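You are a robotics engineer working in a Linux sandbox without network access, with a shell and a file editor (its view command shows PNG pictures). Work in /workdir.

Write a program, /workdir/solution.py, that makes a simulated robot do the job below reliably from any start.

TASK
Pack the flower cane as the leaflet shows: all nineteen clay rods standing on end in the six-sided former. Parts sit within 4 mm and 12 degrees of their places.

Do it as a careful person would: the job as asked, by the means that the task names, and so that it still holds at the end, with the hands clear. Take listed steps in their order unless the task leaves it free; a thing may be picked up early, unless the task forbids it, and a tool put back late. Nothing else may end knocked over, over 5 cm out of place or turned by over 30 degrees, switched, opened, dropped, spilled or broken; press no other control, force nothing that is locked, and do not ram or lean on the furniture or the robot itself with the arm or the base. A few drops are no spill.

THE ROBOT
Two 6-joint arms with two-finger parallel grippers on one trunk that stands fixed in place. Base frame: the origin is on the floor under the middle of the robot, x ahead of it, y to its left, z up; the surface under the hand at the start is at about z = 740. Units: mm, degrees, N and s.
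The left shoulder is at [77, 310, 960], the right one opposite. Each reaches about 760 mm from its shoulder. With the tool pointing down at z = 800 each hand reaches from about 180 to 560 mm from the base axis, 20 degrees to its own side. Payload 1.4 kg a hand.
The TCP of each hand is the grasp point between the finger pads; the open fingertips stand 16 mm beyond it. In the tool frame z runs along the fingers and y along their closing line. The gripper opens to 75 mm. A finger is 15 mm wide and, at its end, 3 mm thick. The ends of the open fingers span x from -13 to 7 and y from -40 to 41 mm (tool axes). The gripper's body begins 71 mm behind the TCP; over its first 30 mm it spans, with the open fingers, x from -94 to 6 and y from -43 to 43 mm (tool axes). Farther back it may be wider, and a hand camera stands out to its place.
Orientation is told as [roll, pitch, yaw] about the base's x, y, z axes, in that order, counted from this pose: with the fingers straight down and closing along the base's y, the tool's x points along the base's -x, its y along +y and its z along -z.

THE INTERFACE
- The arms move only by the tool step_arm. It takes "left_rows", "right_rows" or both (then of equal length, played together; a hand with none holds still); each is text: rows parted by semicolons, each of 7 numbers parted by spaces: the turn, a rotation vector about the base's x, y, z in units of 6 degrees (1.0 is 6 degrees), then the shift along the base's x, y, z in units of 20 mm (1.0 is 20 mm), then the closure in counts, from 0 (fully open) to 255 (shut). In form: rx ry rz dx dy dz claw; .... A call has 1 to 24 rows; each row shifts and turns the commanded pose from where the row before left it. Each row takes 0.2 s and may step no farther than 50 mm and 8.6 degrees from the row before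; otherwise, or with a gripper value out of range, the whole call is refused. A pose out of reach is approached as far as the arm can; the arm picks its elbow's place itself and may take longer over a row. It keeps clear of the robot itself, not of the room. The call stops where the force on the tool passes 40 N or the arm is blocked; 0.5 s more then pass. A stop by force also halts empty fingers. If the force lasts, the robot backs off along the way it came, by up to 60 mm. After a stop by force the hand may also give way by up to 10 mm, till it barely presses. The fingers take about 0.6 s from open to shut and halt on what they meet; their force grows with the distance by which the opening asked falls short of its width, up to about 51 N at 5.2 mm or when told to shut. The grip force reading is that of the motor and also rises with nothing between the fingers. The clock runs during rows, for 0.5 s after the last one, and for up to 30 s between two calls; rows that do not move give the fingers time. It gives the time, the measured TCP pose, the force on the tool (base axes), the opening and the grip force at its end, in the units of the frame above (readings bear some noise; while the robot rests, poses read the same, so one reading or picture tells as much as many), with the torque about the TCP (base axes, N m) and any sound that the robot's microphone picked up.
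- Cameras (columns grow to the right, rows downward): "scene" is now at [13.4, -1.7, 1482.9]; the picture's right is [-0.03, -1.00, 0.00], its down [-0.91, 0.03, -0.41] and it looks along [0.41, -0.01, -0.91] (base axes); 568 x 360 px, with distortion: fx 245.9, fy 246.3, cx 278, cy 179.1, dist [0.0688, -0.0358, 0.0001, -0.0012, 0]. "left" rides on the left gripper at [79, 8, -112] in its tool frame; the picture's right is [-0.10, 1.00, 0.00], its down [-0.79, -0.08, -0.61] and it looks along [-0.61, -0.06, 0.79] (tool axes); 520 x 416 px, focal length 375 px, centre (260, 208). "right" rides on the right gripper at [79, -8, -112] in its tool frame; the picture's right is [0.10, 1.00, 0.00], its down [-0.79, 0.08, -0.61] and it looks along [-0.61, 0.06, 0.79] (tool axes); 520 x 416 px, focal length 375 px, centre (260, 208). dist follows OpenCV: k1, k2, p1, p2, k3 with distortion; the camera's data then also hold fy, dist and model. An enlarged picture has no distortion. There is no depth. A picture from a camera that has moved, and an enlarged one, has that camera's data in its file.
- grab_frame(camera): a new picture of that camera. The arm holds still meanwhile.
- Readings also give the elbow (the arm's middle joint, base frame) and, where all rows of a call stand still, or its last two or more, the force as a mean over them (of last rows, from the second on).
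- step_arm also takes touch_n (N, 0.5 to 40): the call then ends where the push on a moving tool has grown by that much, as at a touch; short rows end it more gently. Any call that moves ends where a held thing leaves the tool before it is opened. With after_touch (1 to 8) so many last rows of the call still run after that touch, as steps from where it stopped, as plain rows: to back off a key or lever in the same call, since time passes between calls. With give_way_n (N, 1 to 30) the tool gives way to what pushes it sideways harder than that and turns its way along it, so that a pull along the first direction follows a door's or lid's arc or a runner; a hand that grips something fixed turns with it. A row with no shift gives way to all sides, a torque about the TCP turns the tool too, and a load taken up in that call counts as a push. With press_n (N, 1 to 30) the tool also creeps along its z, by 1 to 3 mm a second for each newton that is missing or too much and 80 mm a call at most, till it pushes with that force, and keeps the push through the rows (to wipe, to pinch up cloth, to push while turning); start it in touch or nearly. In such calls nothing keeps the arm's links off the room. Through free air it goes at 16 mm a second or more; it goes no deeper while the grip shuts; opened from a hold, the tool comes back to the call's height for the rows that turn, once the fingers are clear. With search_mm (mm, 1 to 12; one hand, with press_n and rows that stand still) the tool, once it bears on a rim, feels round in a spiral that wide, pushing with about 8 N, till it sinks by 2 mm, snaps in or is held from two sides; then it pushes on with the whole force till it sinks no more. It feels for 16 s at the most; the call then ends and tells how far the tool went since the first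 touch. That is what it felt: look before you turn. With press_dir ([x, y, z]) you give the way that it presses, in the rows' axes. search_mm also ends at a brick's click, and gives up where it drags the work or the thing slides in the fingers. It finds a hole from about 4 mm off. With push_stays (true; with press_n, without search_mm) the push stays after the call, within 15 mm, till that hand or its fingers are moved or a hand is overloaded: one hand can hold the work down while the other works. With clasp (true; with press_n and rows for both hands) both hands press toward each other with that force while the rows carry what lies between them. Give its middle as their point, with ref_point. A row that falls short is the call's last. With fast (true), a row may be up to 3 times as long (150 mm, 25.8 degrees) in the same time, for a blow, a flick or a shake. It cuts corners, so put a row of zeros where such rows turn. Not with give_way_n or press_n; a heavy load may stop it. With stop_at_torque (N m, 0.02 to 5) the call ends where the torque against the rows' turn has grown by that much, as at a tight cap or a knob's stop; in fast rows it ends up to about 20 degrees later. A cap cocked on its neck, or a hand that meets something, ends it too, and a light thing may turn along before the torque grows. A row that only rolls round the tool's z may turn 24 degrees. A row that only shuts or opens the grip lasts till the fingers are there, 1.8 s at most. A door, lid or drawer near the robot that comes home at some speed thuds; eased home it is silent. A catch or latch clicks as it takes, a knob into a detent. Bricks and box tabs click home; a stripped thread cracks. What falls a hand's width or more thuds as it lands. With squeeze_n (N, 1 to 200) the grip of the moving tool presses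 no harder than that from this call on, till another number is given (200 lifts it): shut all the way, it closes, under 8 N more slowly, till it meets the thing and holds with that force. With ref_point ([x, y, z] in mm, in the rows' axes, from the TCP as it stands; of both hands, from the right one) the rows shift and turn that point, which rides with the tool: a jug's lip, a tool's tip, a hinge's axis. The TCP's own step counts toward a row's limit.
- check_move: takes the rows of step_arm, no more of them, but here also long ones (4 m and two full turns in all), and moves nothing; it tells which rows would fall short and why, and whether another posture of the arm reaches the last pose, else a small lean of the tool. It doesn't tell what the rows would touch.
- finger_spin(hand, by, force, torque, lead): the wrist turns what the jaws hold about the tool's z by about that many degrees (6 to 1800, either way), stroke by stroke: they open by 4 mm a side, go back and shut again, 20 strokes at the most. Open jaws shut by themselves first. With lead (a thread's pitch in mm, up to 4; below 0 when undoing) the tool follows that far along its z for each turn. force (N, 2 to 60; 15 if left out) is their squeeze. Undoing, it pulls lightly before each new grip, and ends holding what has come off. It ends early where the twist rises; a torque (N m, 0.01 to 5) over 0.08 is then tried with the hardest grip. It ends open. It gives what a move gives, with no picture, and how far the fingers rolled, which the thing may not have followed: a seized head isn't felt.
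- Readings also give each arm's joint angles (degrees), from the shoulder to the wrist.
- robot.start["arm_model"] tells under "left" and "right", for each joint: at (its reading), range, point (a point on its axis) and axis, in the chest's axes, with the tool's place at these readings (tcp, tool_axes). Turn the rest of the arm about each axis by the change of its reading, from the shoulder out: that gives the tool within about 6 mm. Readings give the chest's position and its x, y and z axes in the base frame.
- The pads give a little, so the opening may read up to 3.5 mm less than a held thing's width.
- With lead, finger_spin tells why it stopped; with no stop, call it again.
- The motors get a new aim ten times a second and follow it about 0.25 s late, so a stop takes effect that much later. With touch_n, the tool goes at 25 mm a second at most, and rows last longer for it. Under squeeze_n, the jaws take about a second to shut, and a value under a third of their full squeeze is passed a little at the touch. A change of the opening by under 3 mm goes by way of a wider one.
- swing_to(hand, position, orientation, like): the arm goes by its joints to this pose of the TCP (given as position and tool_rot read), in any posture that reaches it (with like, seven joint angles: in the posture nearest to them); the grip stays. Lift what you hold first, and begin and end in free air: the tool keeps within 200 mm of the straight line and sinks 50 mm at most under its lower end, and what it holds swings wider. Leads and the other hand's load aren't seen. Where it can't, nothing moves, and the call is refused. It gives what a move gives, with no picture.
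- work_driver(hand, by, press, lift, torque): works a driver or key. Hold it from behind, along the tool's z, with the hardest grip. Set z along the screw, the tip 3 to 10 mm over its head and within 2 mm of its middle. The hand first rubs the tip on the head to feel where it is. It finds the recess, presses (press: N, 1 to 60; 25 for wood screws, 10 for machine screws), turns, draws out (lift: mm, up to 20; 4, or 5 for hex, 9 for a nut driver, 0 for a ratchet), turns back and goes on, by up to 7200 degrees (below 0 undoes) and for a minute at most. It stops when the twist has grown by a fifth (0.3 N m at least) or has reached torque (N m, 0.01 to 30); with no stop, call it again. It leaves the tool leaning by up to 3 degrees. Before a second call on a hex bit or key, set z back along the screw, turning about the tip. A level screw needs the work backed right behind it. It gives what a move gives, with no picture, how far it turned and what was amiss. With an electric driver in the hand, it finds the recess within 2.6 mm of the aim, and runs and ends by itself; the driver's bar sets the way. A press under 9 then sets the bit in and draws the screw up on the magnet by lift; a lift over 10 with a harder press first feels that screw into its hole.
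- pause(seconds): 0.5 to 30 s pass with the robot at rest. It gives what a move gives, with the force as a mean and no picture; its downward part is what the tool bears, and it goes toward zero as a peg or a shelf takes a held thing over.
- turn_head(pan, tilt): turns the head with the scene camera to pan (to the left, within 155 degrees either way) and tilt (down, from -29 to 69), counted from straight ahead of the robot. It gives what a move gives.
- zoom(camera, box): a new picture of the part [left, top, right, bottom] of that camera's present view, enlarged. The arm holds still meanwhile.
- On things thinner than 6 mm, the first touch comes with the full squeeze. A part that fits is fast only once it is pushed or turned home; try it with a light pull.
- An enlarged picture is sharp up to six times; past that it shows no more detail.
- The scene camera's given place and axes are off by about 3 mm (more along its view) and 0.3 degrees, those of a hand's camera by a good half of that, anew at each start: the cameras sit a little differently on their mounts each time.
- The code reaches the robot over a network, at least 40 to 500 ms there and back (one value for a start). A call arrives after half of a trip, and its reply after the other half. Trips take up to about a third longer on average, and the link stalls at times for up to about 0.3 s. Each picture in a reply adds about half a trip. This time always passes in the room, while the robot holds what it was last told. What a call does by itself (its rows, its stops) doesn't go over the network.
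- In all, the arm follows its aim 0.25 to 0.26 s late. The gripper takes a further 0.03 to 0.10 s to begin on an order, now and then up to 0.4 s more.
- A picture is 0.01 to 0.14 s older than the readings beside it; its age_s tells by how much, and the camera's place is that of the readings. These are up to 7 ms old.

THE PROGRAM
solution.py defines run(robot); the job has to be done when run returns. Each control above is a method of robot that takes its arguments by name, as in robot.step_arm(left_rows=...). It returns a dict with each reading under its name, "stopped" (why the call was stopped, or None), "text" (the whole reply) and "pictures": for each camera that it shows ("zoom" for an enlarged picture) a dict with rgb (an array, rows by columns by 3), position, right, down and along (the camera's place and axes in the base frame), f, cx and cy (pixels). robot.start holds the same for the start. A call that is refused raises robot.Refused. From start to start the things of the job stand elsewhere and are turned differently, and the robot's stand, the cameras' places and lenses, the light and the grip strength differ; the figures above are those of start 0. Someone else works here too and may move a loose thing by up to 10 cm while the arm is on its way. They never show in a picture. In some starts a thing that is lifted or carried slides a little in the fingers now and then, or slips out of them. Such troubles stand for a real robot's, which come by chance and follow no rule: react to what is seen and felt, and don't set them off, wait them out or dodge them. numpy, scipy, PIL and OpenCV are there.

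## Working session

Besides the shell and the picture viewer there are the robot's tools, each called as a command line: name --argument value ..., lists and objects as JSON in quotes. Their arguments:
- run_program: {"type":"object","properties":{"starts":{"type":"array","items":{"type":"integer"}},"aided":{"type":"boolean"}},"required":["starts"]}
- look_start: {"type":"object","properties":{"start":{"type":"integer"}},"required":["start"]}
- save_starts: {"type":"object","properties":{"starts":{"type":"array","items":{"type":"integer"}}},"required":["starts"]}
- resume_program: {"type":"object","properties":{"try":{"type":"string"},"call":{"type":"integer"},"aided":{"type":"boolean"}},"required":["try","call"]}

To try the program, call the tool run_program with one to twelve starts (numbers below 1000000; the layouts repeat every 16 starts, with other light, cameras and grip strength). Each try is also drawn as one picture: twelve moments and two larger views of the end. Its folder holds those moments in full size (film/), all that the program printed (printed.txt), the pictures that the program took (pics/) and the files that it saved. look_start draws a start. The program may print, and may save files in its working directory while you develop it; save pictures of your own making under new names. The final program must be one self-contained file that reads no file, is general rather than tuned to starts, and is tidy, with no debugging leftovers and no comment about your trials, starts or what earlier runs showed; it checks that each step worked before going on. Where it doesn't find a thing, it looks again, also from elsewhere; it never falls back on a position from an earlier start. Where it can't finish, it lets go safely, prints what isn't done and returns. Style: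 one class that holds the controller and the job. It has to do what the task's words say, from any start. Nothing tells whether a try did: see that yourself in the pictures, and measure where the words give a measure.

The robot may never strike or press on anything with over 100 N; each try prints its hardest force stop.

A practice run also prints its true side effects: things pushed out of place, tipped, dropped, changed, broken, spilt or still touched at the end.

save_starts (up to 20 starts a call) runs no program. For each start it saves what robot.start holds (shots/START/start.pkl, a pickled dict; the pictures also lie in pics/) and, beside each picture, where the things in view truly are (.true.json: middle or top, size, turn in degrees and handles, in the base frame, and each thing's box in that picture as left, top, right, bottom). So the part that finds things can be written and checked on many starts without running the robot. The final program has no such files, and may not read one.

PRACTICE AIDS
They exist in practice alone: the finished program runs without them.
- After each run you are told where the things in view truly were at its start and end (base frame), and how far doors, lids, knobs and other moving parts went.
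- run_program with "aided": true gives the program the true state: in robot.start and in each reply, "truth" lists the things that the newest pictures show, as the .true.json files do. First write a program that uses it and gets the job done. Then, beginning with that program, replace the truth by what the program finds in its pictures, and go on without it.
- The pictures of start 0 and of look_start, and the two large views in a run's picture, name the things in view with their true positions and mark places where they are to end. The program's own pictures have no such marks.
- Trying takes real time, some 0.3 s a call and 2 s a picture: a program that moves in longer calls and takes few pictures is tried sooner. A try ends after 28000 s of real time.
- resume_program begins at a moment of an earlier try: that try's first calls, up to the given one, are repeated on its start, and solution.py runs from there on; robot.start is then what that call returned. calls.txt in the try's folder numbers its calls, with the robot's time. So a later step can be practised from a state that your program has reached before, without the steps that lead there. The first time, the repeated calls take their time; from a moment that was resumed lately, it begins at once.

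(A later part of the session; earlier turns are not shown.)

```bash
cd /workdir && cat src/c_kin.py src/z_dev.py build.py
```

```text
# ---------------------------------------------------------------- arms

FINGERS_DOWN = np.diag([-1., 1., -1.])
WRIST_TO_TCP, TCP_TO_TIPS = np.array([44, 0, 166.3]), np.array([1, 0, 14.5])
UPPER_ARM, FOREARM, WRIST_LINK = np.array([0, 0, 264.]), np.array([245, 0, 60.]), np.array([0, 0, -74.])
JOINT_LIMITS = np.array([[-140, -88, -88, -178, -88, -118], [140, 118, 85, -2, 88, 118]])

# How far each link stays behind its command when it goes up or down, how much that scatters, the least
# step that it makes without sticking, and the lag over which its gear winds up.
USUAL_LAG = np.array([[.52, 1.25, .75, .65, .68, .6], [-.52, -1.65, -.85, -.8, -.72, -.62]])
LAG_SCATTER = np.array([.07, .12, .17, .17, .1, .1])
LEAST_STEP = np.array([.25, .55, .6, .6, .45, .45])
GEAR_PLAY = np.array([.2, 1.3, .5, .5, .42, .42])

# What the readings don't tell: joint zeros, sag, wind-up of the gears, the place of the arm's base and
# of its hand, and a remainder that holds only near the present posture.
ZERO, SAG, WINDUP, BASE, MOUNT, NEARBY = slice(0, 6), slice(6, 10), slice(10, 16), slice(16, 19), slice(19, 25), slice(25, 31)
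USUAL_ERRORS = np.r_[np.zeros(10), .178, .08, .02, .01, .088, .062, np.zeros(15)]
ERROR_SPREAD = np.r_[1.2, 1.2, 1.5, 2, 2, 2.5, 1, 1, 3, 3, .03, .03, .03, .03, .03, .03, 9, 9, 3,
                     3, 3, 3, 1.5, 1.5, 1.5, 1.5, 1.5, 1.5, .3, .3, .3]


def forward(arm, joints):
    """The TCP's pose at these joint angles, and the levers of the hand's weight about joints 2 to 5."""
    q = np.moveaxis(joints, -1, 0)
    R1 = spin(2, q[0])
    R2, R3, R4 = (R1 @ spin(1, a) for a in np.cumsum(q[1:4], 0))
    R = R4 @ spin(0, q[4]) @ spin(2, q[5]) @ FINGERS_DOWN
    p2 = arm.shoulder + 20 * R1[..., 0]
    p3 = p2 + R2 @ UPPER_ARM
    p4 = p3 + R3 @ FOREARM
    wrist = p4 + R4 @ WRIST_LINK
    mass = wrist + R @ [10., 0, 60]
    axles = ((R1[..., 1], p2), (R1[..., 1], p3), (R1[..., 1], p4), (R4[..., 0], wrist))
    levers = np.stack([np.cross(mass - point, axis)[..., 2] for axis, point in axles], -1)
    return pose(R, wrist + R @ WRIST_TO_TCP), levers / 400


def inverse(arm, T):
    """The joint angles for a pose of the TCP, and the elbow's bend, which is 0 out of reach."""
    w = T[..., :3, 3] - T[..., :3, :3] @ WRIST_TO_TCP - arm.shoulder
    swing = np.degrees(np.arctan2(w[..., 1], w[..., 0]))
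    M = spin(2, -swing) @ T[..., :3, :3] @ FINGERS_DOWN
    pitch = np.arctan2(M[..., 0, 2], M[..., 2, 2])
    r = np.hypot(w[..., 0], w[..., 1]) - 20 - WRIST_LINK[2] * np.sin(pitch)
    z = w[..., 2] - WRIST_LINK[2] * np.cos(pitch)
    a, b = UPPER_ARM[2], np.linalg.norm(FOREARM)
    bend = np.arccos(np.clip((r * r + z * z - a * a - b * b) / (2 * a * b), -1, 1))
    lean = np.arctan2(r, z) - np.arctan2(b * np.sin(bend), a + b * np.cos(bend))
    elbow = bend - math.atan2(FOREARM[0], FOREARM[2])
    rest = [lean, elbow, pitch - lean - elbow, -np.arcsin(np.clip(M[..., 1, 2], -1, 1)), np.arctan2(M[..., 1, 0], M[..., 1, 1])]
    return np.stack([swing, *np.degrees(rest)], -1), np.degrees(bend)


def sagging(arm, joints, errors):
    bent = np.zeros(np.broadcast_shapes(joints.shape, errors[..., ZERO].shape))
    bent[..., 1:5] = errors[..., SAG] * forward(arm, joints)[1]
    return errors[..., ZERO] + bent


def mounting(errors):
    return nudged(shift(*TCP_TO_TIPS), errors[..., MOUNT])


def displacement(errors):
    step = errors[..., NEARBY].copy()
    step[..., :3] += errors[..., BASE]
    return step


def link_angles(arm, errors=None):
    """Where the links stand: the motors are ahead of them by the gears' wind-up."""
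    errors = arm.errors if errors is None else errors
    return arm.reading - errors[..., WINDUP] * np.tanh((arm.command - arm.reading) / GEAR_PLAY)


def hand_pose(arm, links=None, errors=None):
    """The true pose of the hand, as far as it is known."""
    errors = arm.errors if errors is None else errors
    links = link_angles(arm, errors) if links is None else links
    return nudged(forward(arm, links + sagging(arm, links, errors))[0] @ mounting(errors), displacement(errors))


def tool_pose(arm, H):
    back = displacement(arm.errors)
    return pose(turned(-back[3:]) @ H[..., :3, :3], H[..., :3, 3] - back[:3]) @ invert(mounting(arm.errors))


def links_for(arm, H):
    true = inverse(arm, tool_pose(arm, H))[0]
    return true - sagging(arm, true - sagging(arm, true, arm.errors), arm.errors)


def strain(arm, H):
    """How awkward these hand poses are for the arm: infinite where it can't work at them."""
    joints, bend = inverse(arm, tool_pose(arm, H))
    joints = joints - arm.errors[ZERO]
    spare = np.minimum(joints - JOINT_LIMITS[0], JOINT_LIMITS[1] - joints).min(-1)
    cost = (np.maximum(56 - bend, 0) / 12) ** 2 + (np.maximum(14 - spare, 0) / 6) ** 2 + (joints[..., 4] / 60) ** 2
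    return np.where((bend > 25) & (spare > 4), cost, np.inf)


def sensitivity(arm, T):
    """How a thing that the hand's camera sees at T would move with each of the arm's errors."""
    relative = invert(hand_pose(arm)) @ T
    return difference(hand_pose(arm, errors=arm.errors + 1e-2 * np.eye(len(arm.errors))) @ relative, T).T / 1e-2


def doubt(arm, T):
    """The covariance of a pose that is measured with the hand's camera."""
    J = sensitivity(arm, T)
    return J @ arm.spread @ J.T


def hand_solids(arm, gap):
    """The hand's convex pieces, with how much more room than the fingertips each needs."""
    pieces = finger_corners(gap) + BODY + [carry(arm.camera, CAMERA)]
    return list(zip(pieces, (0, 0, 2, 2, 4, 4, 5, 5, 5)))


def clearance(solids, poses, points, ground):
    """The room between the hand, at each of these poses, and the points and the ground."""
    room = np.full(len(poses), 30.)
    local = carry(invert(poses), points)
    for corners, extra in solids:
        floor = ground if extra < 4 else TILE_Z + 3
        room = np.minimum(room, carry(poses, corners)[..., 2].min(1) - floor - extra + 1.5)
        i, j = np.nonzero(((local > corners.min(0) - 30) & (local < corners.max(0) + 30)).all(2))
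        planes = faces(corners)
        np.minimum.at(room, i, (local[i, j] @ planes[:, :3].T + planes[:, 3]).max(1) - extra)
    return room


def level_pose(yaw, tilt, position):
    """A hand whose fingers close level, across the yaw, and lean toward it by the tilt."""
    return pose(spin(2, yaw) @ spin(1, -np.asarray(tilt, float)) @ FINGERS_DOWN, position)


def lean_cost(H):
    """A hand that leans far sees less, above all when it leans away from its camera."""
    tilt = np.degrees(np.arcsin(np.clip(-H[..., 2, 0], -1, 1)))
    return (np.maximum(tilt - 10, 0) / 25) ** 2 + (np.maximum(-tilt, 0) / 22) ** 2


def grips_on(rod):
    """Every way to take a rod as it rests: the hand's poses in the rod's frame, with widths and costs."""
    body, T = RODS[rod.kind], rod.pose
    corners = carry(T, body.corners)
    low, top = corners[:, 2].min(), corners[:, 2].max()
    if stands(T):
        depth = 11. if rod.kind == "filler" else 9.
        ways = [(T[:3, :3] @ spin(2, angle)[:, 0], carry(T, np.array([x, y, 0])), cost) for angle, x, y, cost in body.grips]
    else:
        depth = top - low - (1. if rod.kind in ("filler", "leaf") else 2.5)
        ways = [(np.cross(UP, T[:3, 2]), T[:3, 3] + along * T[:3, 2], 0) for along in (-9, -4, 4, 9)]
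        ways.append((T[:3, 2], T[:3, 3], 1))
    tilts = np.arange(-45, 56, 5)
    pad = np.insert(np.vstack([dotted(PAD * s + (1 - s) * PAD.mean(0), 1) for s in (1, .8, .6)]), 1, 0, axis=1)
    pads = carry(level_pose(0, tilts, (0, 0, 0)), pad)
    lowest = pads[..., 2].min(1)
    used = pads[..., 2] < lowest[:, None] + min(depth, 10)
    ahead = (pads[..., 0] * used).sum(1) / used.sum(1)
    poses, widths, costs = [], [], []
    for (closing, middle, cost), sign in itertools.product(ways, (1, -1)):
        across = sign * unit(closing * [1, 1, 0])
        span, front = corners @ across, np.cross(across, UP)
        middle = (middle + across * ((span.max() + span.min()) / 2 - middle @ across)) * [1, 1, 0]
        tips = middle - np.outer(ahead, front) + np.outer(top - depth - lowest, UP)
        poses.append(invert(T) @ level_pose(math.degrees(math.atan2(front[1], front[0])), tilts, tips))
        widths += [np.ptp(span)] * len(tilts)
        costs += [cost] * len(tilts)
    return Record(poses=np.vstack(poses), widths=np.array(widths), costs=np.array(costs, float))


import pickle, time, traceback, os
np.set_printoptions(precision=2, suppress=True, linewidth=220)


class Recorder:
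    def __init__(s, robot):
        s._r = robot; s.start = robot.start; s.Refused = robot.Refused; s.calls = []
    def __getattr__(s, name):
        def call(**k):
            r = getattr(s._r, name)(**k)
            s.calls.append((name, k, {a: ({c: {x: y for x, y in p.items() if x != 'rgb'} for c, p in b.items()} if a == 'pictures' else b) for a, b in r.items()}))
            return r
        return call


class Dev(CanePacker):
    moves = []; time = 0; drawn = 0
    def log(s, *a):
        print('%d %.0f' % (len(s.robot.calls), s.time), *[round(float(x), 2) if isinstance(x, float) else x for x in a], flush=True)
    def draw(s, view, thing, T, others=()):
        Tc = invert(view.pose) @ T
        m = visible_marks(view, thing, Tc, [p @ view.pose for p in others])
        im = np.uint8(255 * (view.image / 255) ** .8)
        if len(m):
            sp, ac = projected(view, m, Tc); o, t = find_edges(view, m, sp, ac, 2)
            for p, a, b in zip(sp, o, t): cv2.circle(im, np.int32(p + .5), 1, (0, 255, 0) if abs(a) < .9 and b > 0 else (255, 0, 0), -1)
        os.makedirs('dbg', exist_ok=True); s.drawn += 1
        cv2.imwrite('dbg_%04d_%d.jpg' % (len(s.robot.calls), s.drawn), im[..., ::-1])
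    def open_slots(s):
        if sum(x.rod is not None for x in s.slots) >= LIMIT: return []
        return super().open_slots()
    def snapshot(s):
        s.snaps.append((len(s.robot.calls), pickle.dumps({k: v for k, v in s.__dict__.items() if k not in ('robot', 'snaps')})))
    def look(s, *a, **k):
        s.snapshot(); return super().look(*a, **k)


def run(robot):
    t0 = time.time(); rec = Recorder(robot); job = Dev(rec); job.snaps = []
    try:
        job.run()
    except BaseException:
        traceback.print_exc(file=__import__('sys').stdout)
    pickle.dump((robot.start, rec.calls, job.moves, job.snaps), open('log.pkl', 'wb'))
    print('wall %.0f cpu %.0f' % (time.time() - t0, time.process_time()))
import sys,re
src=''.join(open('src/%s.py'%n).read() for n in('a_geo','b_vis','c_kin','d_job'))
if sys.argv[1]=='final':
    out=''.join(l for l in src.splitlines(True) if not l.rstrip().endswith('#D'))
else:
    out=src+open('src/z_dev.py').read()+'\nLIMIT=%s\n'%sys.argv[1]
open(sys.argv[2] if len(sys.argv)>2 else 'solution.py','w').write(out);compile(out,'s','exec')
```

```bash
cd /workdir && sed -n 1,380p src/d_job.py
```

```text
# ---------------------------------------------------------------- the job

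SQUEEZE = 6.
JAW_PLAY, RELEASE_PLAY = 15., 7.
STAGING_COST = 4.5


def raised(T, by):
    return shift(z=by) @ T


def make_aim(hand, frame, *bounds):
    """A pose for the hand, with bounds along and about the axes of a frame that rides with it."""
    return Record(hand=hand, frame=frame, bounds=np.array(bounds, float))


class CanePacker:
    """Controls both arms and packs the cane. A step that goes wrong raises RuntimeError."""

    def __init__(self, robot):
        self.robot = robot
        self.arms = [self.make_arm("left", 1), self.make_arm("right", -1)]
        self.scene_gains = colour_gains(robot.start["pictures"]["scene"])
        self.former = None
        self.cards, self.clutter, self.spots, self.loose = [], np.zeros((0, 3)), [], []
        self.slots = [Record(kind=kind, place=place, rod=None) for kind, place in slot_poses()]

    def make_arm(self, side, sign):
        start = self.robot.start
        arm = Record(side=side, sign=sign, shoulder=np.array([60., 300 * sign, 960]), claw=0, held=None,
                     errors=USUAL_ERRORS.copy(), spread=np.diag(ERROR_SPREAD ** 2), lag=USUAL_LAG.copy(),
                     gains=np.ones(3), parked=False, calibrated=False)
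        self.read(arm, start)
        arm.command = arm.reading.copy()
        tips = forward(arm, arm.reading)[0] @ shift(*TCP_TO_TIPS)
        arm.camera = invert(tips) @ make_view(start["pictures"][side], arm.gains).pose
        return arm

    # ------------------------------------------------------------ moving

    @staticmethod
    def read(arm, reply):
        """Takes the joint angles from a reply, sharpened with its reading of the TCP."""
        j, s = reply[arm.side + "_joint angles"], -arm.sign
        joints = np.array([s * j[0], j[1], j[3] - 90, j[4] - 90, s * (90 - j[5]), -s * j[6]])
        rotation = Rotation.from_euler("xyz", reply[arm.side + "_tool_rot"], degrees=True).as_matrix()
        told, reckoned = pose(rotation @ FINGERS_DOWN, reply[arm.side + "_position"]), forward(arm, joints)[0]
        weights = np.array([.5, .5, .5, 1, 1, 1])
        J = difference(forward(arm, joints + .01 * np.eye(6))[0], reckoned).T / .01 * weights[:, None]
        arm.reading = joints + np.linalg.solve(J.T @ J + np.eye(6), J.T @ (weights * difference(told, reckoned)))
        arm.gap = reply[arm.side + "_finger_gap"]

    def resync(self, arm, command):
        """Sets the robot's commanded pose outright, since rows only add to it and their sum drifts."""
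        T = forward(arm, command)[0]
        angles = Rotation.from_matrix(T[:3, :3] @ FINGERS_DOWN).as_euler("xyz", degrees=True)
        arm.command = command.copy()
        try:
            self.read(arm, self.robot.swing_to(hand=arm.side, position=T[:3, 3].tolist(), orientation=angles.tolist()))
        except self.robot.Refused as refusal:
            print(f"The {arm.side} arm keeps its command: {refusal}")

    def send(self, arm, commands, **options):
        """Plays joint commands as rows of step_arm."""
        path = [arm.command]
        for command in commands:
            step = difference(forward(arm, command)[0], forward(arm, path[-1])[0])
            count = 1 + int(max(np.linalg.norm(step[:3]) / 44, np.linalg.norm(step[3:]) / 7.8))
            path += list(np.linspace(path[-1], command, count + 1)[1:])
        for first in range(0, len(path) - 1, 24):
            batch = np.array(path[first:first + 25])
            tools = forward(arm, batch)[0]
            steps = difference(tools[1:], tools[:-1])
            rows = ";".join(" ".join(f"{v:.5f}" for v in (*step[3:] / 6, *step[:3] / 20)) + f" {arm.claw}" for step in steps)
            before = forward(arm, arm.reading)[0]
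            reply = self.robot.step_arm(**{arm.side + "_rows": rows}, **options)
            self.read(arm, reply)
            self.time = reply["time"]  #D
            arm.command, arm.parked = batch[-1], False
            self.forget(arm, difference(forward(arm, arm.reading)[0], before))
            if reply["stopped"] or np.abs(arm.command - arm.reading).max() > 6:
                self.log("STOP", reply["stopped"], arm.command - arm.reading, reply[arm.side + "_force"], reply["text"][-300:])  #D
                self.resync(arm, arm.reading)
                raise RuntimeError(f"the {arm.side} arm stopped: {reply['stopped'] or 'it fell short'}")

    @staticmethod
    def forget(arm, step):
        """What was learnt about one posture fades as the hand leaves it."""
        keep = np.ones(len(arm.errors))
        keep[NEARBY] = math.exp(-.01 - np.linalg.norm(step[:3]) / 300 - np.linalg.norm(step[3:]) / 50)
        arm.errors = arm.errors * keep
        arm.spread = arm.spread * np.outer(keep, keep) + np.diag((1 - keep ** 2) * ERROR_SPREAD ** 2)

    @staticmethod
    def route(arm, waypoints, stride):
        """Link angles, one set a row, from where the arm is through the waypoints."""
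        path = [link_angles(arm)]
        for goal in waypoints:
            tools = forward(arm, np.linspace(path[-1], goal, 9))[0]
            steps = difference(tools[1:], tools[:-1])
            size = max(np.linalg.norm(steps[:, :3], axis=1).max() / stride, np.linalg.norm(steps[:, 3:], axis=1).max() / 6.5)
            path += list(np.linspace(path[-1], goal, math.ceil(8 * size) + 2)[1:])

    def move(self, arm, waypoints, stride=34., free=True):
        """Goes through link angles. Each joint is commanded ahead of its goal by its lag, which is
        learnt anew where the arm is free of contact."""
        path = self.route(arm, waypoints, stride)
        path = np.vstack([path[:-1], path[-2] + np.outer((.45, .8, 1), path[-1] - path[-2])])
        way, run, ways = np.zeros(6), np.zeros(6), []
        for step in np.diff(path, axis=0):
            run = np.where(step * run < -1e-6, step, run + step)
            way = np.where(np.abs(step) > 1e-3, np.sign(step), way)
            ways.append(way)
        idle = .6 * (arm.command - path[0])
        leads = np.array([np.select([w > 0, w < 0], arm.lag, idle) for w in ways])
        commands = np.vstack([path[0] + .8 * leads[0] + .2 * idle, path[1:] + leads])
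        commands = np.clip(commands, JOINT_LIMITS[0] + .3, JOINT_LIMITS[1] - .3)
        self.send(arm, np.vstack([commands, commands[-1], commands[-1]]))
        self.moves.append((arm.side, run, way, arm.lag.copy(), arm.command - arm.reading, path[-1] - link_angles(arm), free, path[-1]))  #D
        if free:
            arm.lag += .4 * (arm.command - link_angles(arm) - arm.lag) * [run > LEAST_STEP, run < -LEAST_STEP]
            arm.lag = USUAL_LAG * np.clip(arm.lag / USUAL_LAG, .1, 2.4)

    def reach(self, arm, *goals, **options):
        """Moves the hand through these poses."""
        goals = np.array(goals)
        if inverse(arm, tool_pose(arm, goals))[1].min() < 5:
            raise RuntimeError(f"the {arm.side} arm can't reach there")
        self.move(arm, links_for(arm, goals), **options)

    @staticmethod
    def miss(arm, aim):
        """How far the hand is from an aim, as shares of its bounds."""
        here = hand_pose(arm) @ invert(aim.hand) @ aim.frame
        return both(aim.frame[:3, :3]).T @ difference(aim.frame, here) / aim.bounds

    def glide(self, arm, aim, run_up=False, free=True):
        """A short, exact move. Joints stick, so only those that help take part. With a run-up, those
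        that have little way to go first back away, without lowering the hand."""
        links, exact = link_angles(arm), links_for(arm, aim.hand)
        frames = hand_pose(arm, exact + np.vstack([np.zeros(6), .01 * np.eye(6)])) @ invert(aim.hand) @ aim.frame
        rates, scale = difference(frames[1:], frames[0]).T / .01, both(aim.frame[:3, :3]).T / aim.bounds[:, None]
        J = scale @ rates
        error, effect = scale @ difference(aim.frame, frames[0]) + J @ (exact - links), (J * J).sum(0)
        subsets = np.array(list(itertools.product((0, 1), repeat=6))[1:])
        parts = J * subsets[:, None]
        steps = np.linalg.solve(np.swapaxes(parts, 1, 2) @ parts + 1e-6 * np.eye(6), (error @ parts)[..., None])[..., 0]
        short = subsets * (np.abs(steps) < LEAST_STEP)
        scatter = LAG_SCATTER * (subsets + (.2 if run_up else .6) * short)
        best = (((error - steps @ J.T) ** 2).sum(1) + scatter ** 2 @ effect).argmin()
        waypoints = [links + steps[best]]
        if run_up and short[best].any():
            away = np.where(np.abs(rates[2]) > 1, np.sign(rates[2]), -np.sign(steps[best]))
            waypoints.insert(0, links + short[best] * (steps[best] + 1.6 * LEAST_STEP * away))
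        self.move(arm, waypoints, stride=6, free=free)
        self.log("    glide", steps[best], "miss", self.miss(arm, aim) * aim.bounds)  #D

    def settle(self, arm, aim, tries):
        """Corrects the hand's pose in free air."""
        for _ in range(tries):
            if np.abs(self.miss(arm, aim)).max() > 1:
                self.glide(arm, aim, run_up=True)

    def lower(self, arm, aim, rise, tries, free=True):
        """Comes straight down to an aim, and again from above where it misses."""
        above = Record(hand=raised(aim.hand, rise), frame=raised(aim.frame, rise), bounds=aim.bounds * [1, 1, 3, 1, 1, 1])
        for turn in range(tries):
            if turn:
                self.glide(arm, above, run_up=True)
            self.glide(arm, aim, free=free)
            if np.abs(self.miss(arm, aim)).max() < 1 + .15 * turn:
                break

    def jaws(self, arm, gap):
        """Opens the fingers to this gap, or shuts them gently at 0."""
        arm.claw = int(np.clip(round(255 * (1 - gap / 75)), 0, 255))
        self.send(arm, np.tile(arm.command, (3, 1)), squeeze_n=SQUEEZE)

    def obstacles(self, without=None):
        """Points on everything that stands on the table."""
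        points = [self.clutter] + [carry(rod.pose, RODS[rod.kind].skin)
                                   for rod in self.rods() if rod is not without]
        if self.former is not None:
            points.append(carry(self.former, FORMER.skin))
        return np.vstack(points)

    def travel(self, arm, goal, gap=None):
        """Takes the hand, with what it holds, to a pose by the lowest way that is clear."""
        for other in self.arms:
            if other is not arm:
                self.park(other)
        self.cross(arm, goal, gap)

    def cross(self, arm, goal, gap=None):
        if gap is not None:
            arm.claw = int(np.clip(round(255 * (1 - gap / 75)), 0, 255))
        solids, points = hand_solids(arm, max(arm.gap, gap or 0)), self.obstacles()
        if arm.held:
            solids.append((carry(arm.held.pose, RODS[arm.held.kind].corners), 0))
        ends, end, found = np.array([hand_pose(arm), goal]), links_for(arm, goal), []
        inward = unit((arm.shoulder - ends[:, :3, 3]) * [1, 1, 0])
        at_ends = clearance(solids, ends, points, TILE_Z)
        for rise, pull in ((0, 0), (20, 0), (40, 10), (70, 30), (40, 70), (110, 70), (90, 140), (160, 160)):
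            vias = pose(None, rise * UP + pull * inward) @ ends
            usable = np.isfinite(strain(arm, vias)) & (rise > 0)
            waypoints = [*links_for(arm, vias)[usable], end]
            poses = hand_pose(arm, self.route(arm, waypoints, 20))
            need = np.minimum(at_ends[:, None] - 2 + .3 * apart(ends[:, None], poses), 16).min(0)
            found.append(((clearance(solids, poses, points, TILE_Z) - need).min(), waypoints))
            if found[-1][0] >= 0:
                break
        self.log("  travel", len(found), round(max(f[0] for f in found), 1), at_ends)  #D
        self.move(arm, max(found, key=lambda f: f[0])[1])

    def park(self, arm):
        if not arm.parked:
            self.cross(arm, level_pose(40 * arm.sign, 0, (170, 520 * arm.sign, 985)))
            arm.parked = True

    # ------------------------------------------------------------ seeing

    def rods(self):
        return self.loose + [slot.rod for slot in self.slots if slot.rod]

    def look(self, arm, around=None):
        """A picture from the hand, enlarged round these points of the base frame if any are given."""
        camera = hand_pose(arm) @ arm.camera
        if around is None:
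            picture = self.robot.grab_frame(camera=arm.side)["pictures"][arm.side]
        else:
            wide = make_view(self.robot.start["pictures"][arm.side], arm.gains)
            spots = np.clip(pixels(wide, carry(invert(camera), around)), 0, wide.size)
            half = wide.size * np.clip((np.ptp(spots, axis=0) / wide.size).max(), .28, .95) / 2
            middle = np.clip((spots.min(0) + spots.max(0)) / 2, half, wide.size - half)
            frame = np.r_[middle - half, middle + half].astype(int).tolist()
            picture = self.robot.zoom(camera=arm.side, box=frame)["pictures"]["zoom"]
        view = make_view(picture, arm.gains)
        view.pose, view.picture = camera, picture
        for corners in finger_corners(arm.gap) + BODY[:1]:
            block(view, carry(invert(arm.camera), corners))
        return view

    @staticmethod
    def learn(arm, view, seen, truth, information):
        """Updates the arm's errors from a thing that was seen at one pose and truly is at another."""
        relative, before = invert(hand_pose(arm)) @ seen, arm.errors
        noise = np.linalg.inv(information) + np.linalg.inv(firmness(.12, .06))
        for _ in range(3):
            seen = hand_pose(arm) @ relative
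            J = sensitivity(arm, seen)
            K = arm.spread @ J.T @ np.linalg.inv(J @ arm.spread @ J.T + noise)
            arm.errors = before + K @ (difference(truth, seen) + J @ (arm.errors - before))
        arm.spread = arm.spread - K @ J @ arm.spread
        view.pose = hand_pose(arm) @ arm.camera
        return hand_pose(arm) @ relative

    def survey(self):
        """Finds the former, the leaflets and the loose rods with the head's camera."""
        for arm in self.arms:
            self.park(arm)
        self.robot.turn_head(pan=0, tilt=57)
        picture = self.robot.grab_frame(camera="scene")["pictures"]["scene"]
        self.scene_gains = colour_gains(picture)
        whole, parts = make_view(picture, self.scene_gains), []
        for x, y in itertools.product((570, 320), (0, 390, -390)):
            half = whole.size / 6
            middle = np.clip(shows(whole, (x, y, TILE_Z + HALF)), half, whole.size - half)
            frame = np.r_[middle - half, middle + half].astype(int).tolist()
            parts.append(make_view(self.robot.zoom(camera="scene", box=frame)["pictures"]["zoom"], self.scene_gains))
        if self.former is None:
            contrast, T = spot_former(whole)
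            view = min(parts, key=lambda part: np.abs(shows(part, T[:3, 3]) / part.size - .5).max())
            fit = track(view, FORMER, T, firmness([8, 8, .05], [.05, .05, 5]), (6, 4, 3, 2))
            if contrast < .35 or fit.support < .3:
                raise RuntimeError("the former isn't in view")
            self.former = pose(spin(2, heading(fit.pose)), (*fit.pose[:2, 3], FLOOR_Z))
            self.cards = spot_leaflets(whole)
            self.clutter = clutter_points(whole, self.cards)
        self.loose = []
        for kind in KINDS:
            wanted = sum(slot.kind == kind and not slot.rod for slot in self.slots)
            found = [f for view in parts for f in spot_rods(view, kind, self.off_limits(view))] if wanted else []
            chosen = []
            for fit, T in sorted(found, key=lambda f: -f[0]):
                if fit > .3 and len(chosen) < wanted and all(apart(T, rod.pose) > 14 for rod in chosen):
                    chosen.append(Record(kind=kind, pose=T, sure=False))
            self.loose += chosen
        self.spots = level_spots(whole, self.former)
        self.log("survey", self.former[:2, 3], heading(self.former), len(self.loose), len(self.spots), [(r.kind, r.pose[:3, 3]) for r in self.loose if not stands(r.pose)])  #D

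    def off_limits(self, view):
        """Where clay colours in a picture don't show loose rods: on the leaflets and in the former."""
        mask = np.zeros_like(view.covered)
        for card in self.cards:
            paint(mask, shows(view, np.vstack([.93 * card[:2] + .07 * card[2:], card[2:]])))
        if any(slot.rod for slot in self.slots):
            paint(mask, shows(view, carry(self.former, prism(regular(56, 6), 10, 2 * HALF))))
        return mask

    def calibrate(self, arm):
        """Learns where the fingertips are in the hand's picture, and the arm's errors from views of the former."""
        self.travel(arm, level_pose(-25 * arm.sign, 0, (290, 170 * arm.sign, 880)), 75)
        arm.gains = colour_gains(self.look(arm).picture)
        for step in range(4):
            view = self.look(arm)
            view.blockers, fingers, hand = [], fingers_shape(arm.gap), hand_pose(arm)
            fit = track(view, fingers, hand, firmness(4, .15), (9, 6, 4, 3, 2, 2))
            self.log("fingers", fit.support, (invert(hand) @ fit.pose)[:3, 3])  #D
            self.draw(view, fingers, fit.pose)  #D
            if fit.support > .7:
                arm.camera = invert(pose(hand[:3, :3], fit.pose[:3, 3])) @ view.pose
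                break
            self.cross(arm, level_pose(-25 * arm.sign, 0, (250 + 40 * step, 40 * step * arm.sign, 880)))
        else:
            raise RuntimeError(f"the {arm.side} fingertips can't be made out")
        middle = self.former[:3, 3]
        bearing = math.degrees(math.atan2(*(middle - arm.shoulder)[1::-1]))
        solids, points, seen = hand_solids(arm, 75), self.obstacles(), 0
        for yaw in (0, 55, -55, 25, -25):
            tilts, backs = (a.ravel() for a in np.meshgrid(np.arange(0, 46, 5), np.arange(0, 300, 15)))
            poses = level_pose(bearing + yaw, tilts, middle + 85 * UP)
            poses[:, :3, 3] -= (poses[:, :3, :3] @ [-.4, 0, .92]) * backs[:, None]
            poses[:, :2, 3] -= (poses[:, :2, :3] @ [-.4, 0, .92]) * 70
            cost = strain(arm, poses) + backs / 40 + ((tilts - 20) / 20) ** 2
            cost[clearance(solids, poses, points, TILE_Z) < 25] = np.inf
            if np.isfinite(cost.min()):
                self.travel(arm, poses[cost.argmin()])
                seen += self.sight_former(arm, self.look(arm))
            if seen == 3:
                break
        if not seen:
            raise RuntimeError(f"the {arm.side} hand doesn't find the former")
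        arm.calibrated = True
        self.log("calibrated", arm.side, arm.errors)  #D

    def sight_former(self, arm, view):
        """Fixes the hand's pose from the former and the rods in it. Tells whether they were made out."""
        packed = [(RODS[slot.rod.kind], invert(self.former) @ slot.rod.pose) for slot in self.slots if slot.rod]
        thing = joined([(FORMER, np.eye(4))] + packed)
        others = [planes @ invert(rod.pose) for rod in self.loose if apart(rod.pose, self.former) < 170
                  for planes in RODS[rod.kind].solids]
        spread = doubt(arm, self.former)
        prior = np.linalg.inv(6 * spread + np.linalg.inv(firmness(1, .3)))
        scale = view.focal[0] / np.linalg.norm(view.pose[:3, 3] - self.former[:3, 3])
        reach = 3 * scale * math.sqrt(np.trace(spread[:3, :3]))
        fits = []
        for attempt in range(3):
            if attempt == 0 and reach > 8:
                continue
            start = lock_on(view, thing, self.former, round(min(reach + 10, 60) * attempt)) if attempt else self.former
            fits.append(track(view, thing, start, prior, (7, 5, 3, 2, 2), others, self.former))
            if fits[-1].support > .6:
                break
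        fit = max(fits, key=lambda f: f.support)
        self.log("  former", len(fits), round(reach), round(fit.support, 2), fit.count, difference(fit.pose, self.former))  #D
        self.draw(view, thing, fit.pose, others)  #D
        if fit.support < .4 or fit.count < 35:
            return False
        self.learn(arm, view, fit.pose, self.former, fit.information + prior)
        return True

    def fit_resting(self, view, kind, guesses, reach, others, evidence=None):
        """The best fit of a resting rod from among the guesses, or None."""
        ranked = match_outlines(view, clay_patch(view, kind) if evidence is None else evidence, kind, guesses, reach)
        tried, fits = [], []
        for area, share, T in ranked:
            if len(tried) == 6 or area < .85 * ranked[0][0] or share < .2:
                break
            if any(np.linalg.norm(turn_of(T[:3, :3] @ other[:3, :3].T)) < 22 for other in tried):
                continue
            tried.append(T)
            fit = track(view, RODS[kind], T, firmness(6, [1, 1, 1 if kind == "centre" and stands(T) else 10]), (7, 5, 3, 2, 2), others)
            fit.pose = pose(spin(2, heading(fit.pose @ invert(T))) @ T[:3, :3], fit.pose[:3, 3])
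            fit.score = fit.support + area / ranked[0][0] + (.6 * pale_end(view, fit.pose) if kind == "petal" and stands(T) else 0)
            fit.share = share
            fits.append(fit)
        self.log("  fits", kind, [(round(f.support, 2), round(f.share, 2), round(f.score, 2), round(heading(f.pose)) if stands(f.pose) else "ly") for f in fits])  #D
```

```bash
cd /workdir && sed -n 380,740p src/d_job.py
```

```text
        self.log("  fits", kind, [(round(f.support, 2), round(f.share, 2), round(f.score, 2), round(heading(f.pose)) if stands(f.pose) else "ly") for f in fits])  #D
        best = max(fits, key=lambda f: f.score, default=None)
        if best: self.draw(view, RODS[kind], best.pose, others)  #D
        return best if best and best.support > .45 and best.count > 20 else None

    def solids_near(self, T, without=None):
        solids = [planes @ invert(self.former) for planes in FORMER.solids] if apart(T, self.former) < 130 else []
        return solids + [planes @ invert(rod.pose) for rod in self.rods()
                         if rod is not without and apart(rod.pose, T) < 90 for planes in RODS[rod.kind].solids]

    def sight_rod(self, arm, rod):
        """Measures a loose rod with the hand's camera."""
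        view, T = self.look(arm), rod.pose
        reach = min(7 + 2.5 * math.sqrt(np.trace(doubt(arm, T)[:2, :2])), 26)
        ground = carry(T, RODS[rod.kind].corners)[:, 2].min()
        guesses = [T] if rod.sure else rest_poses(rod.kind, *T[:2, 3], ground, not stands(T))
        fit = self.fit_resting(view, rod.kind, guesses, reach, self.solids_near(T, rod))
        if not fit:
            raise RuntimeError(f"the {rod.kind} rod isn't where it was")
        self.log("  rod", round(reach), difference(fit.pose, T))  #D
        rod.pose = fit.pose
        if not rod.sure:
            rod.pose = self.learn(arm, view, fit.pose, pose(fit.pose[:3, :3], T[:3, 3]), firmness([3, 3, 3], 50))
        rod.sure = True

    def sight_held(self, arm, firm):
        """Measures how the rod sits in the fingers."""
        rod, hand = arm.held, hand_pose(arm)
        body, T = RODS[rod.kind], hand @ rod.pose
        view = self.look(arm, carry(T, 1.35 * body.corners))
        axes = both(hand[:3, :3])
        prior = axes @ firmness([4, 1, 4], [1.5, 8, 2.5 if firm else 8]) @ axes.T
        fits = []
        for swings, twists in (((0,), (0,)), (range(-40, 41, 8), range(-30, 31, 15))):
            guesses = [hand @ pose(spin(1, a)) @ rod.pose @ pose(spin(2, b)) for a in swings for b in twists]
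            for _, _, guess in match_outlines(view, clay_patch(view, rod.kind), rod.kind, guesses, 9)[:4]:
                fits.append(track(view, body, guess, prior, (12, 8, 5, 3, 2), anchor=pose(guess[:3, :3], T[:3, 3])))
            if max(fit.support for fit in fits) > .7:
                break
        fit = max(fits, key=lambda f: f.support)
        self.log("  held", len(fits), round(fit.support, 2), fit.count, difference(invert(hand) @ fit.pose, rod.pose), "gap", arm.gap)  #D
        self.draw(view, body, fit.pose)  #D
        if fit.support < .4:
            raise RuntimeError(f"the {rod.kind} rod can't be made out in the fingers")
        rod.pose = invert(hand) @ fit.pose

    def check_held(self, arm, view):
        """Tells whether the rod still sits in the fingers as it did, and masks it in the picture."""
        rod = arm.held
        T = hand_pose(arm) @ rod.pose
        fit = track(view, RODS[rod.kind], T, firmness(1.5, 2), (5, 3, 2), self.solids_near(T))
        step = np.linalg.norm(pixels(view, carry(invert(view.pose) @ fit.pose, RODS[rod.kind].corners))
                              - pixels(view, carry(invert(view.pose) @ T, RODS[rod.kind].corners)), axis=1).max()
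        self.log("  still held", round(fit.support, 2), fit.count, round(step, 1), difference(fit.pose, T))  #D
        return fit.support > .4 and step < 2.5

    def sight_all(self, arm):
        """Fixes the poses of the hand and of the rod that it holds over the former."""
        view = self.look(arm)
        if not self.check_held(arm, view):
            self.sight_held(arm, False)
        block(view, carry(invert(arm.camera) @ arm.held.pose, RODS[arm.held.kind].corners))
        return self.sight_former(arm, view)

    # ------------------------------------------------------------ planning

    def open_slots(self):
        """The slots that may be filled next. Petals go round the ring, so that only the last is tight."""
        empty = [slot for slot in self.slots if not slot.rod]
        empty = [slot for slot in empty if slot.kind == empty[0].kind]
        placed = [slot.place for slot in self.slots if slot.rod and slot.kind == "petal"]
        if empty and empty[0].kind == "petal" and placed:
            return [slot for slot in empty if any(apart(slot.place, other) < 25 for other in placed)]
        return empty

    def grip_costs(self, arm, poses, widths, play, without, ground, costs):
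        """Adds the cost of tight room to the costs of hand poses."""
        costs = costs.copy()
        points = self.obstacles(without)
        for width in np.unique(widths.round()):
            k = np.flatnonzero(np.isfinite(costs) & (widths.round() == width))
            if len(k):
                near = points[np.linalg.norm(points[:, :2] - poses[k[0], :2, 3], axis=1) < 290]
                room = np.minimum(*(clearance(hand_solids(arm, gap), poses[k], near, ground) for gap in (width, width + play)))
                costs[k] += np.where(room > 1, (np.maximum(5 - room, 0) / 3) ** 2, np.inf)
        return costs

    def pick_costs(self, arm, rod, grips):
        poses = rod.pose @ grips.poses
        costs = np.maximum(strain(arm, poses), strain(arm, raised(poses, 45))) + grips.costs + .5 * lean_cost(poses)
        ground = carry(rod.pose, RODS[rod.kind].corners)[:, 2].min()
        return self.grip_costs(arm, poses, grips.widths, JAW_PLAY, rod, ground, costs)

    def slot_costs(self, arm, slot, grips, drops):
        """For each grip: the cost of filling the slot with it, the rod's pose there, and how far it falls."""
        turns = np.arange(0, 360, 15) if slot.kind == "centre" else np.zeros(1)
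        places = self.former @ slot.place @ pose(spin(2, turns))
        poses = places[:, None] @ grips.poses
        costs = np.maximum(strain(arm, raised(poses, 5)), strain(arm, raised(poses, 50))) + lean_cost(poses)
        best, each = costs.argmin(0), np.arange(len(grips.poses))
        poses, costs = poses[best, each], costs[best, each] + grips.costs
        costs = np.array([self.grip_costs(arm, raised(poses, drop), grips.widths, RELEASE_PLAY, None, FLOOR_Z, costs)
                          + drop / 6 for drop in drops])
        return costs.min(0), places[best], np.array(drops)[costs.argmin(0)]

    def staging(self, rod, slot):
        """Poses at which a rod could be put down on the way to its slot, and what is left to do from each."""
        others = [other.pose for other in self.loose if other is not rod]
        spots = [s for s in self.spots if all(np.linalg.norm(s[:2] - T[:2, 3]) > 65 for T in others)]
        places = np.array([resting(rod.kind, None, yaw, *s) for s in spots for yaw in range(0, 360, 30)]).reshape(-1, 4, 4)
        grips = grips_on(Record(kind=rod.kind, pose=np.eye(4)))
        left = 30 + np.abs(places[:, 1, 3] - self.former[1, 3]) / 20
        for arm in self.arms:
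            costs = self.slot_costs(arm, slot, grips, (3, 13))[0]
            k = [i for i in np.argsort(costs)[:40] if np.isfinite(costs[i])]
            if k:
                poses = places[:, None] @ grips.poses[k]
                left = np.minimum(left, (strain(arm, poses) + .5 * lean_cost(poses) + costs[k]).min(1))
        return np.vstack([places, places @ END_OVER_END]), np.r_[left, left] + STAGING_COST

    def best_staging(self, arm, rod, grips, costs, places, left):
        """The cheapest (cost, grip's index, pose) for putting a rod down."""
        k = np.array([i for i in np.argsort(costs)[:120] if np.isfinite(costs[i])], int)
        if not len(k) or not len(places):
            return np.inf, None, None
        poses = places[:, None] @ grips.poses[k]
        total = (strain(arm, poses) + .3 * lean_cost(poses) + costs[k] + left[:, None]
                 + apart(places, hand_pose(arm) if arm.held else rod.pose)[:, None] / 400)
        for corners, extra in hand_solids(arm, 30)[-3::2]:
            lowest = (poses[..., 2, :3] @ corners.T).min(-1) + poses[..., 2, 3]
            total[lowest < TILE_Z + 3 + extra] = np.inf
        total[poses[..., 2, 2] > -.4] = np.inf
        i, j = np.unravel_index(np.argsort(total, axis=None)[:240], total.shape)
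        total = self.grip_costs(arm, poses[i, j], grips.widths[k[j]], JAW_PLAY, rod, TABLE_Z, total[i, j])
        best = total.argmin()
        return total[best], k[j[best]], places[i[best]]

    def plan(self, slot, rods, hand=None):
        """The cheapest way to bring one of the rods nearer to the slot. Grips near the given hand pose come first."""
        plans, picks = [], []
        upright = grips_on(Record(kind=slot.kind, pose=np.eye(4)))
        for arm in self.arms:
            there = self.slot_costs(arm, slot, upright, (3, 13))[0]
            for rod in rods:
                grips = grips_on(rod)
                costs = self.pick_costs(arm, rod, grips) + .5 * arm.parked
                if hand is not None:
                    costs += np.minimum(np.linalg.norm(difference(rod.pose @ grips.poses, hand)[:, 3:], axis=1) / 12, 2.5) + 2 * arm.parked
                picks.append((arm, rod, grips, costs))
                if stands(rod.pose):
                    k = (costs + there).argmin()
                    plans.append(Record(cost=costs[k] + there[k], arm=arm, rod=rod, grip=grips.poses[k], width=grips.widths[k], direct=True))
        if min((p.cost for p in plans), default=np.inf) > STAGING_COST + 1.5:
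            for arm, rod, grips, costs in sorted(picks, key=lambda p: p[3].min())[:3]:
                cost, k, _ = self.best_staging(arm, rod, grips, costs, *self.staging(rod, slot))
                if np.isfinite(cost):
                    plans.append(Record(cost=cost, arm=arm, rod=rod, grip=grips.poses[k], width=grips.widths[k], direct=False))
        best = min(plans, key=lambda p: p.cost, default=None)
        if best is None or not np.isfinite(best.cost):
            raise RuntimeError(f"no {slot.kind} rod can be taken")
        self.log("plan", slot.kind, round(heading(slot.place)), best.arm.side, best.rod.pose[:3, 3], "cost %.1f width %.1f" % (best.cost, best.width), best.direct, "tilt %.0f" % np.degrees(np.arcsin(-(best.rod.pose @ best.grip)[2, 0])))  #D
        return best

    def next_slot(self):
        """The hardest of the open slots, since each rod that is placed leaves less room."""
        slots = self.open_slots()
        grips = grips_on(Record(kind=slots[0].kind, pose=np.eye(4)))
        return max(slots, key=lambda slot: min(self.slot_costs(arm, slot, grips, (3, 13))[0].min() for arm in self.arms))

    def way_in(self, slot, place):
        """Where the rod goes down with the most room, how much room that is, and where it is then seated."""
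        back = invert(self.former)
        others = [(s.kind, back @ s.rod.pose) for s in self.slots if s.rod and apart(s.rod.pose, place) < 60]
        offsets = np.stack(np.meshgrid(np.arange(-7, 3.1, .2), np.arange(-5, 5.1, .2)), -1).reshape(-1, 2)
        room, far = room_around(slot.kind, back @ place, others, offsets), np.linalg.norm(offsets, axis=1)
        entry = (np.minimum(room, 2.4) - .12 * far).argmax()
        seat = entry
        if slot.kind != "centre":
            miss = np.linalg.norm((offsets - [1.4, 0]) * [1, 1.5], axis=1)
            seat = (miss + 6 * np.maximum(-.15 - room, 0)).argmin()
        return place @ shift(*offsets[entry]), room[entry], place @ shift(*offsets[seat])

    # ------------------------------------------------------------ handling

    def take(self, slot, plan):
        """Looks at the planned rod from above and picks it up. Gives the arm that holds it."""
        rod = plan.rod
        for _ in range(5):
            arm = plan.arm
            goal = rod.pose @ plan.grip
            top = carry(rod.pose, RODS[rod.kind].corners)[:, 2].max()
            above = max(top, TILE_Z + 2 * HALF - 12) - carry(goal, FINGER[0])[:, 2].min()
            hover = raised(goal, above + 10 + 2 * math.sqrt(doubt(arm, goal)[2, 2]))
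            self.travel(arm, hover, plan.width + JAW_PLAY)
            self.sight_rod(arm, rod)
            plan = self.plan(slot, [rod], hand_pose(arm))
            goal = rod.pose @ plan.grip
            step = difference(goal, hand_pose(arm))
            if plan.arm is arm and np.linalg.norm(step[:2]) < 12 and np.linalg.norm(step[3:]) < 14 and arm.gap > plan.width + 10:
                break
        else:
            raise RuntimeError(f"the {rod.kind} rod can't be approached")
        level = pose(spin(2, math.degrees(math.atan2(-goal[0, 1], goal[1, 1]))), goal[:3, 3])
        self.reach(arm, raised(goal, above + 5), stride=12)
        self.settle(arm, raised(goal, above + 5), raised(level, above + 5), (2, 2, 3, 2, 2, 2), 2)
        self.reach(arm, goal, stride=8)
        self.settle(arm, goal, level, (1.2, .9, 1, 1.2, 1.5, 1.5), 3)
        seat = invert(hand_pose(arm)) @ rod.pose
        self.jaws(arm, 0)
        self.log("  grip", arm.gap, round(plan.width, 1))  #D
        if not plan.width - 6 < arm.gap < plan.width + 4:
            raise RuntimeError(f"the fingers didn't close on the {rod.kind} rod")
        self.loose = [other for other in self.loose if other is not rod]
        planned = invert(plan.grip)
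        planned[[0, 2], 3] = seat[[0, 2], 3]
        arm.held = Record(kind=rod.kind, pose=planned, width=plan.width)
        self.reach(arm, raised(goal, 20), raised(goal, 45), stride=15)
        self.sight_held(arm, True)
        return arm, plan.direct

    def let_go(self, arm, play):
        """Opens the fingers and lifts them clear. Gives the rod as it should now rest."""
        hand, rod = hand_pose(arm), arm.held
        arm.held = None
        self.jaws(arm, rod.width + play)
        self.reach(arm, raised(hand, 14), raised(hand, 32), stride=12)
        T = hand @ rod.pose
        T = T @ END_OVER_END if T[2, 2] < 0 else T
        return Record(kind=rod.kind, pose=pose(spin(2, heading(T)), T[:3, 3]), sure=False)

    def held_grip(self, arm):
        return Record(poses=invert(arm.held.pose)[None], widths=np.array([arm.held.width]), costs=np.zeros(1))

    def set_down(self, arm, slot):
        """Stands the held rod on the table, turned so that it can be taken on to its slot."""
        cost, _, place = self.best_staging(arm, arm.held, self.held_grip(arm), np.zeros(1), *self.staging(arm.held, slot))
        if not np.isfinite(cost):
            raise RuntimeError(f"there is nowhere to stand the {slot.kind} rod")
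        self.log("set down", place[:3, 3], round(cost, 1))  #D
        self.travel(arm, raised(place, 45) @ invert(arm.held.pose))
        if not self.check_held(arm, self.look(arm)):
            self.sight_held(arm, False)
        goal = place @ invert(arm.held.pose)
        self.reach(arm, raised(goal, 8), stride=12)
        self.settle(arm, raised(goal, 8), raised(place, 8), (4, 4, 2, 1.5, 1.5, 5), 2)
        self.reach(arm, raised(goal, -2), stride=4, free=False)
        rod = self.let_go(arm, JAW_PLAY)
        rod.pose[2, 3] = place[2, 3]
        self.loose.append(rod)
        return rod

    def insert(self, arm, slot):
        """Lowers the held rod where its slot has room, seats it outward and lets it go."""
        def aim(T, height):
            return raised(T, height) @ invert(arm.held.pose), raised(T, height - HALF)

        def survey_slot():
            costs, places, drops = self.slot_costs(arm, slot, self.held_grip(arm), np.arange(2.5, 17))
            return costs[0], places[0], drops[0]

        cost, place, drop = survey_slot()
        if not np.isfinite(cost):
            return False
        entry, room, seat = self.way_in(slot, place)
        self.log("insert cost %.1f drop %.1f room %.1f" % (cost, drop, room), (invert(place) @ entry)[:2, 3], (invert(place) @ seat)[:2, 3])  #D
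        over, slack = 2 * HALF + 5, float(np.clip(.55 * room, .45, 1.2))
        self.travel(arm, aim(entry, over + 8)[0])
        for _ in range(4):
            if not self.sight_all(arm):
                raise RuntimeError("the former can't be made out")
            step = difference(aim(entry, over)[0], hand_pose(arm))
            self.reach(arm, aim(entry, over)[0], stride=8)
            self.settle(arm, *aim(entry, over), (slack, slack, 2, .8, .8, 1))
            if np.linalg.norm(step[:2]) < 2.5 * room and np.linalg.norm(step[3:]) < 3:
                break
        drop = survey_slot()[2]
        for height in (over - 9, drop + 6) if room < 1.8 else (drop + 6,):
            self.reach(arm, aim(entry, height)[0], stride=5, free=room > 1)
            self.settle(arm, *aim(entry, height), (slack, slack, 3, 1, 1, 1.2), 2, free=room > 1)
        self.sight_all(arm)
        drop = survey_slot()[2]
        if slot.kind == "filler":
            near = place @ shift(-.8)
            self.reach(arm, aim(near, drop)[0], stride=4)
            self.settle(arm, *aim(near, drop), (.8, .6, 1.4, 1, 1, 1), 2)
            self.sight_all(arm)
            self.settle(arm, *aim(near, drop), (.8, .4, 1.4, 1, 1, .8), 4)
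            self.settle(arm, *aim(seat, drop), (.6, .3, 1.4, 1.2, 1.2, .8), 1, free=False)
        else:
            self.reach(arm, aim(seat, drop)[0], stride=4, free=False)
            self.settle(arm, *aim(seat, drop), (.7, .8, 1.2, 1.5, 1.5, 1.5), 1, free=False)
        self.sight_all(arm)  #D
        self.log("  release", difference(invert(place) @ hand_pose(arm) @ arm.held.pose, np.eye(4)))  #D
        slot.rod = self.let_go(arm, RELEASE_PLAY)
        slot.rod.pose[2, 3] = FLOOR_Z + HALF
        self.inspect(arm, slot)
        return True

    def inspect(self, arm, slot):
        """Measures the rods in the former."""
        view = self.look(arm, carry(self.former, prism(regular(50, 6), 15, 2 * HALF)))
        rod, slot.rod = slot.rod, None
        self.loose.append(rod)
        self.sight_former(arm, view)
        self.loose.pop()
        slot.rod = rod
        for s in self.slots:
            if s.rod:
                fit = track(view, RODS[s.kind], s.rod.pose, firmness([2, 2, 1], [1, 1, 5]), (8, 5, 3, 2), self.solids_near(s.rod.pose, s.rod))
                if s is slot: self.draw(view, RODS[s.kind], fit.pose, self.solids_near(s.rod.pose, s.rod))  #D
                if s is slot or np.abs(difference(fit.pose, s.rod.pose)[:2]).max() > .5 or (fit.count and fit.support < .4): self.log("  placed" if s is slot else "   other", s.kind, round(heading(s.place)), round(fit.support, 2), fit.count, difference(invert(self.former @ s.place) @ fit.pose, np.eye(4)))  #D
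                if fit.support > .4 and fit.count > 25:
                    s.rod.pose = pose(spin(2, heading(fit.pose)), (*fit.pose[:2, 3], FLOOR_Z + HALF))

    def fill(self, slot):
        """Brings a rod to the slot, by way of the table where one grip won't do."""
        rods = [rod for rod in self.loose if rod.kind == slot.kind]
        for _ in range(4):
            arm, direct = self.take(slot, self.plan(slot, rods))
            if direct and self.insert(arm, slot):
                return
            rods = [self.set_down(arm, slot)]
        raise RuntimeError(f"the {slot.kind} rod can't be brought to its place")

    def recover(self):
        """Brings the hands back into free air after a step that went wrong."""
        for arm in self.arms:
            if arm.held and arm.gap < arm.held.width - 6:
                arm.held = None
            if arm.held:
                raise SystemExit("held")
            if not arm.parked:
                self.jaws(arm, max(arm.gap, 30))
                self.reach(arm, raised(hand_pose(arm), 25), stride=12)

    def run(self):
        for arm in self.arms:
            self.resync(arm, arm.reading)
        for _ in range(6):
            try:
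                self.survey()
                for arm in self.arms:
                    if not arm.calibrated:
                        self.calibrate(arm)
                while self.open_slots():
                    self.fill(self.next_slot())
                break
            except RuntimeError as trouble:
                self.log("TROUBLE", trouble)  #D
                self.recover()
        for arm in self.arms:
            self.park(arm)


def run(robot):
    CanePacker(robot).run()
```

```bash
cd /workdir && ls; ls runs | tail -40; ls runs/015_start162 | head -20; ls dev tmp | head -100; cat dev/x4.py
```

```text
build.py
dev
pics
runs
shots
solution.py
src
src_015
start0
tmp
008_start10
009_start12
009_start14
009_start2
009_start3
010_start101
010_start103
010_start110
010_start124
010_start136
010_start147
011_start160
011_start161
011_start162
011_start164
011_start166
011_start169
011_start170
011_start171
011_start173
011_start175
012_start160
013_start160
013_start161
013_start162
014_start160
015_start162
015_start164
015_start170
015_start175
016_start162
016_start170
016_start175
017_start162
017_start175
018_start162
018_start166
018_start170
018_start175
019_start175
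calls.txt
dbg
dbg_0015_1.jpg
dbg_0017_2.jpg
dbg_0019_3.jpg
dbg_0022_4.jpg
dbg_0027_5.jpg
dbg_0029_6.jpg
dbg_0031_7.jpg
dbg_0033_8.jpg
dbg_0035_9.jpg
dbg_0040_10.jpg
dbg_0042_11.jpg
dbg_0046_12.jpg
dbg_0050_13.jpg
dbg_0054_14.jpg
dbg_0057_15.jpg
dbg_0057_16.jpg
dbg_0059_17.jpg
dbg_0064_18.jpg
dev:
e1.py
e2.py
e3.py
e4.py
e5.py
e6.py
e7.py
e8.py
kin.py
v1.py
vis0.py
x1.py
x2.py
x3.py
x4.py
xlib.py

tmp:
a.png
b.png
col.py
fing.pkl
fitfing.py
fitformer.py
fitrods.py
fitshape.py
fitshape2.py
geo.py
hyst.pkl
k1.py
k2.py
k3.py
k4.py
k5.py
kin0.py
m.png
m0.png
m1.png
m2.py
mo.py
mont.py
o1.txt
o2.txt
ortho.py
plot.py
px.pkl
s_centre.png
s_filler.png
s_leaf.png
s_petal.png
shape_centre.pkl
shape_filler.pkl
shape_leaf.pkl
shape_petal.pkl
sol.py
t.py
t2.py
t_acc.py
t_aim.py
t_bend.py
t_cls.py
t_cog.py
t_col.py
t_cov.py
t_drift.py
t_drop.py
t_e8.py
t_hyst.py
t_lag.py
t_mv.py
t_plan.py
t_raw.py
t_rip.py
t_round.py
t_scene.py
t_tau.py
t_x2.py

def run(robot):
    rec = Recorder(robot); job = Dev(rec); job.snaps = []; job.snapshot = lambda: 0; job.draw = lambda *a: 0; job.log = lambda *a: 0
    for arm in job.arms: job.resync(arm, arm.reading)
    arm = job.arms[1]
    H = level_pose(50, 25, (480, -60, 850)); job.travel(arm, H, 20); out = []
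    def note(tag, t=2.):
        r = rec.pause(seconds=t); job.read(arm, r)
        out.append((tag, arm.command.copy(), arm.reading.copy(), np.r_[r['right_force'], r['right_ft_torque']]))
    base = arm.reading + [0, -.2, -.1, 0, 0, 0]; job.resync(arm, base); rng = np.random.default_rng(0)
    for i in range(8): note('pause')
    for i in range(10): job.send(arm, [base]); note('zero')
    for i in range(10): job.send(arm, [base] * 6); note('zero6')
    for i in range(10): job.send(arm, [base + [.03, .1, 0, 0, 0, 0], base]); note('wiggle')
    for i in range(10): job.resync(arm, base); note('swing')
    for j, a in enumerate((.15, .6, .3, .3, .3, .3)):
        for s in (1, -1, 1, -1):
            job.send(arm, [base + s * a * np.eye(6)[j]] * 2); note('j%d' % j)
    job.resync(arm, base)
    for v in np.linspace(0, .4, 17): job.send(arm, [base + [0, v, 0, 0, 0, 0]]); note('ramp')
    pickle.dump((out, rec.calls), open('hyst.pkl', 'wb'))
```

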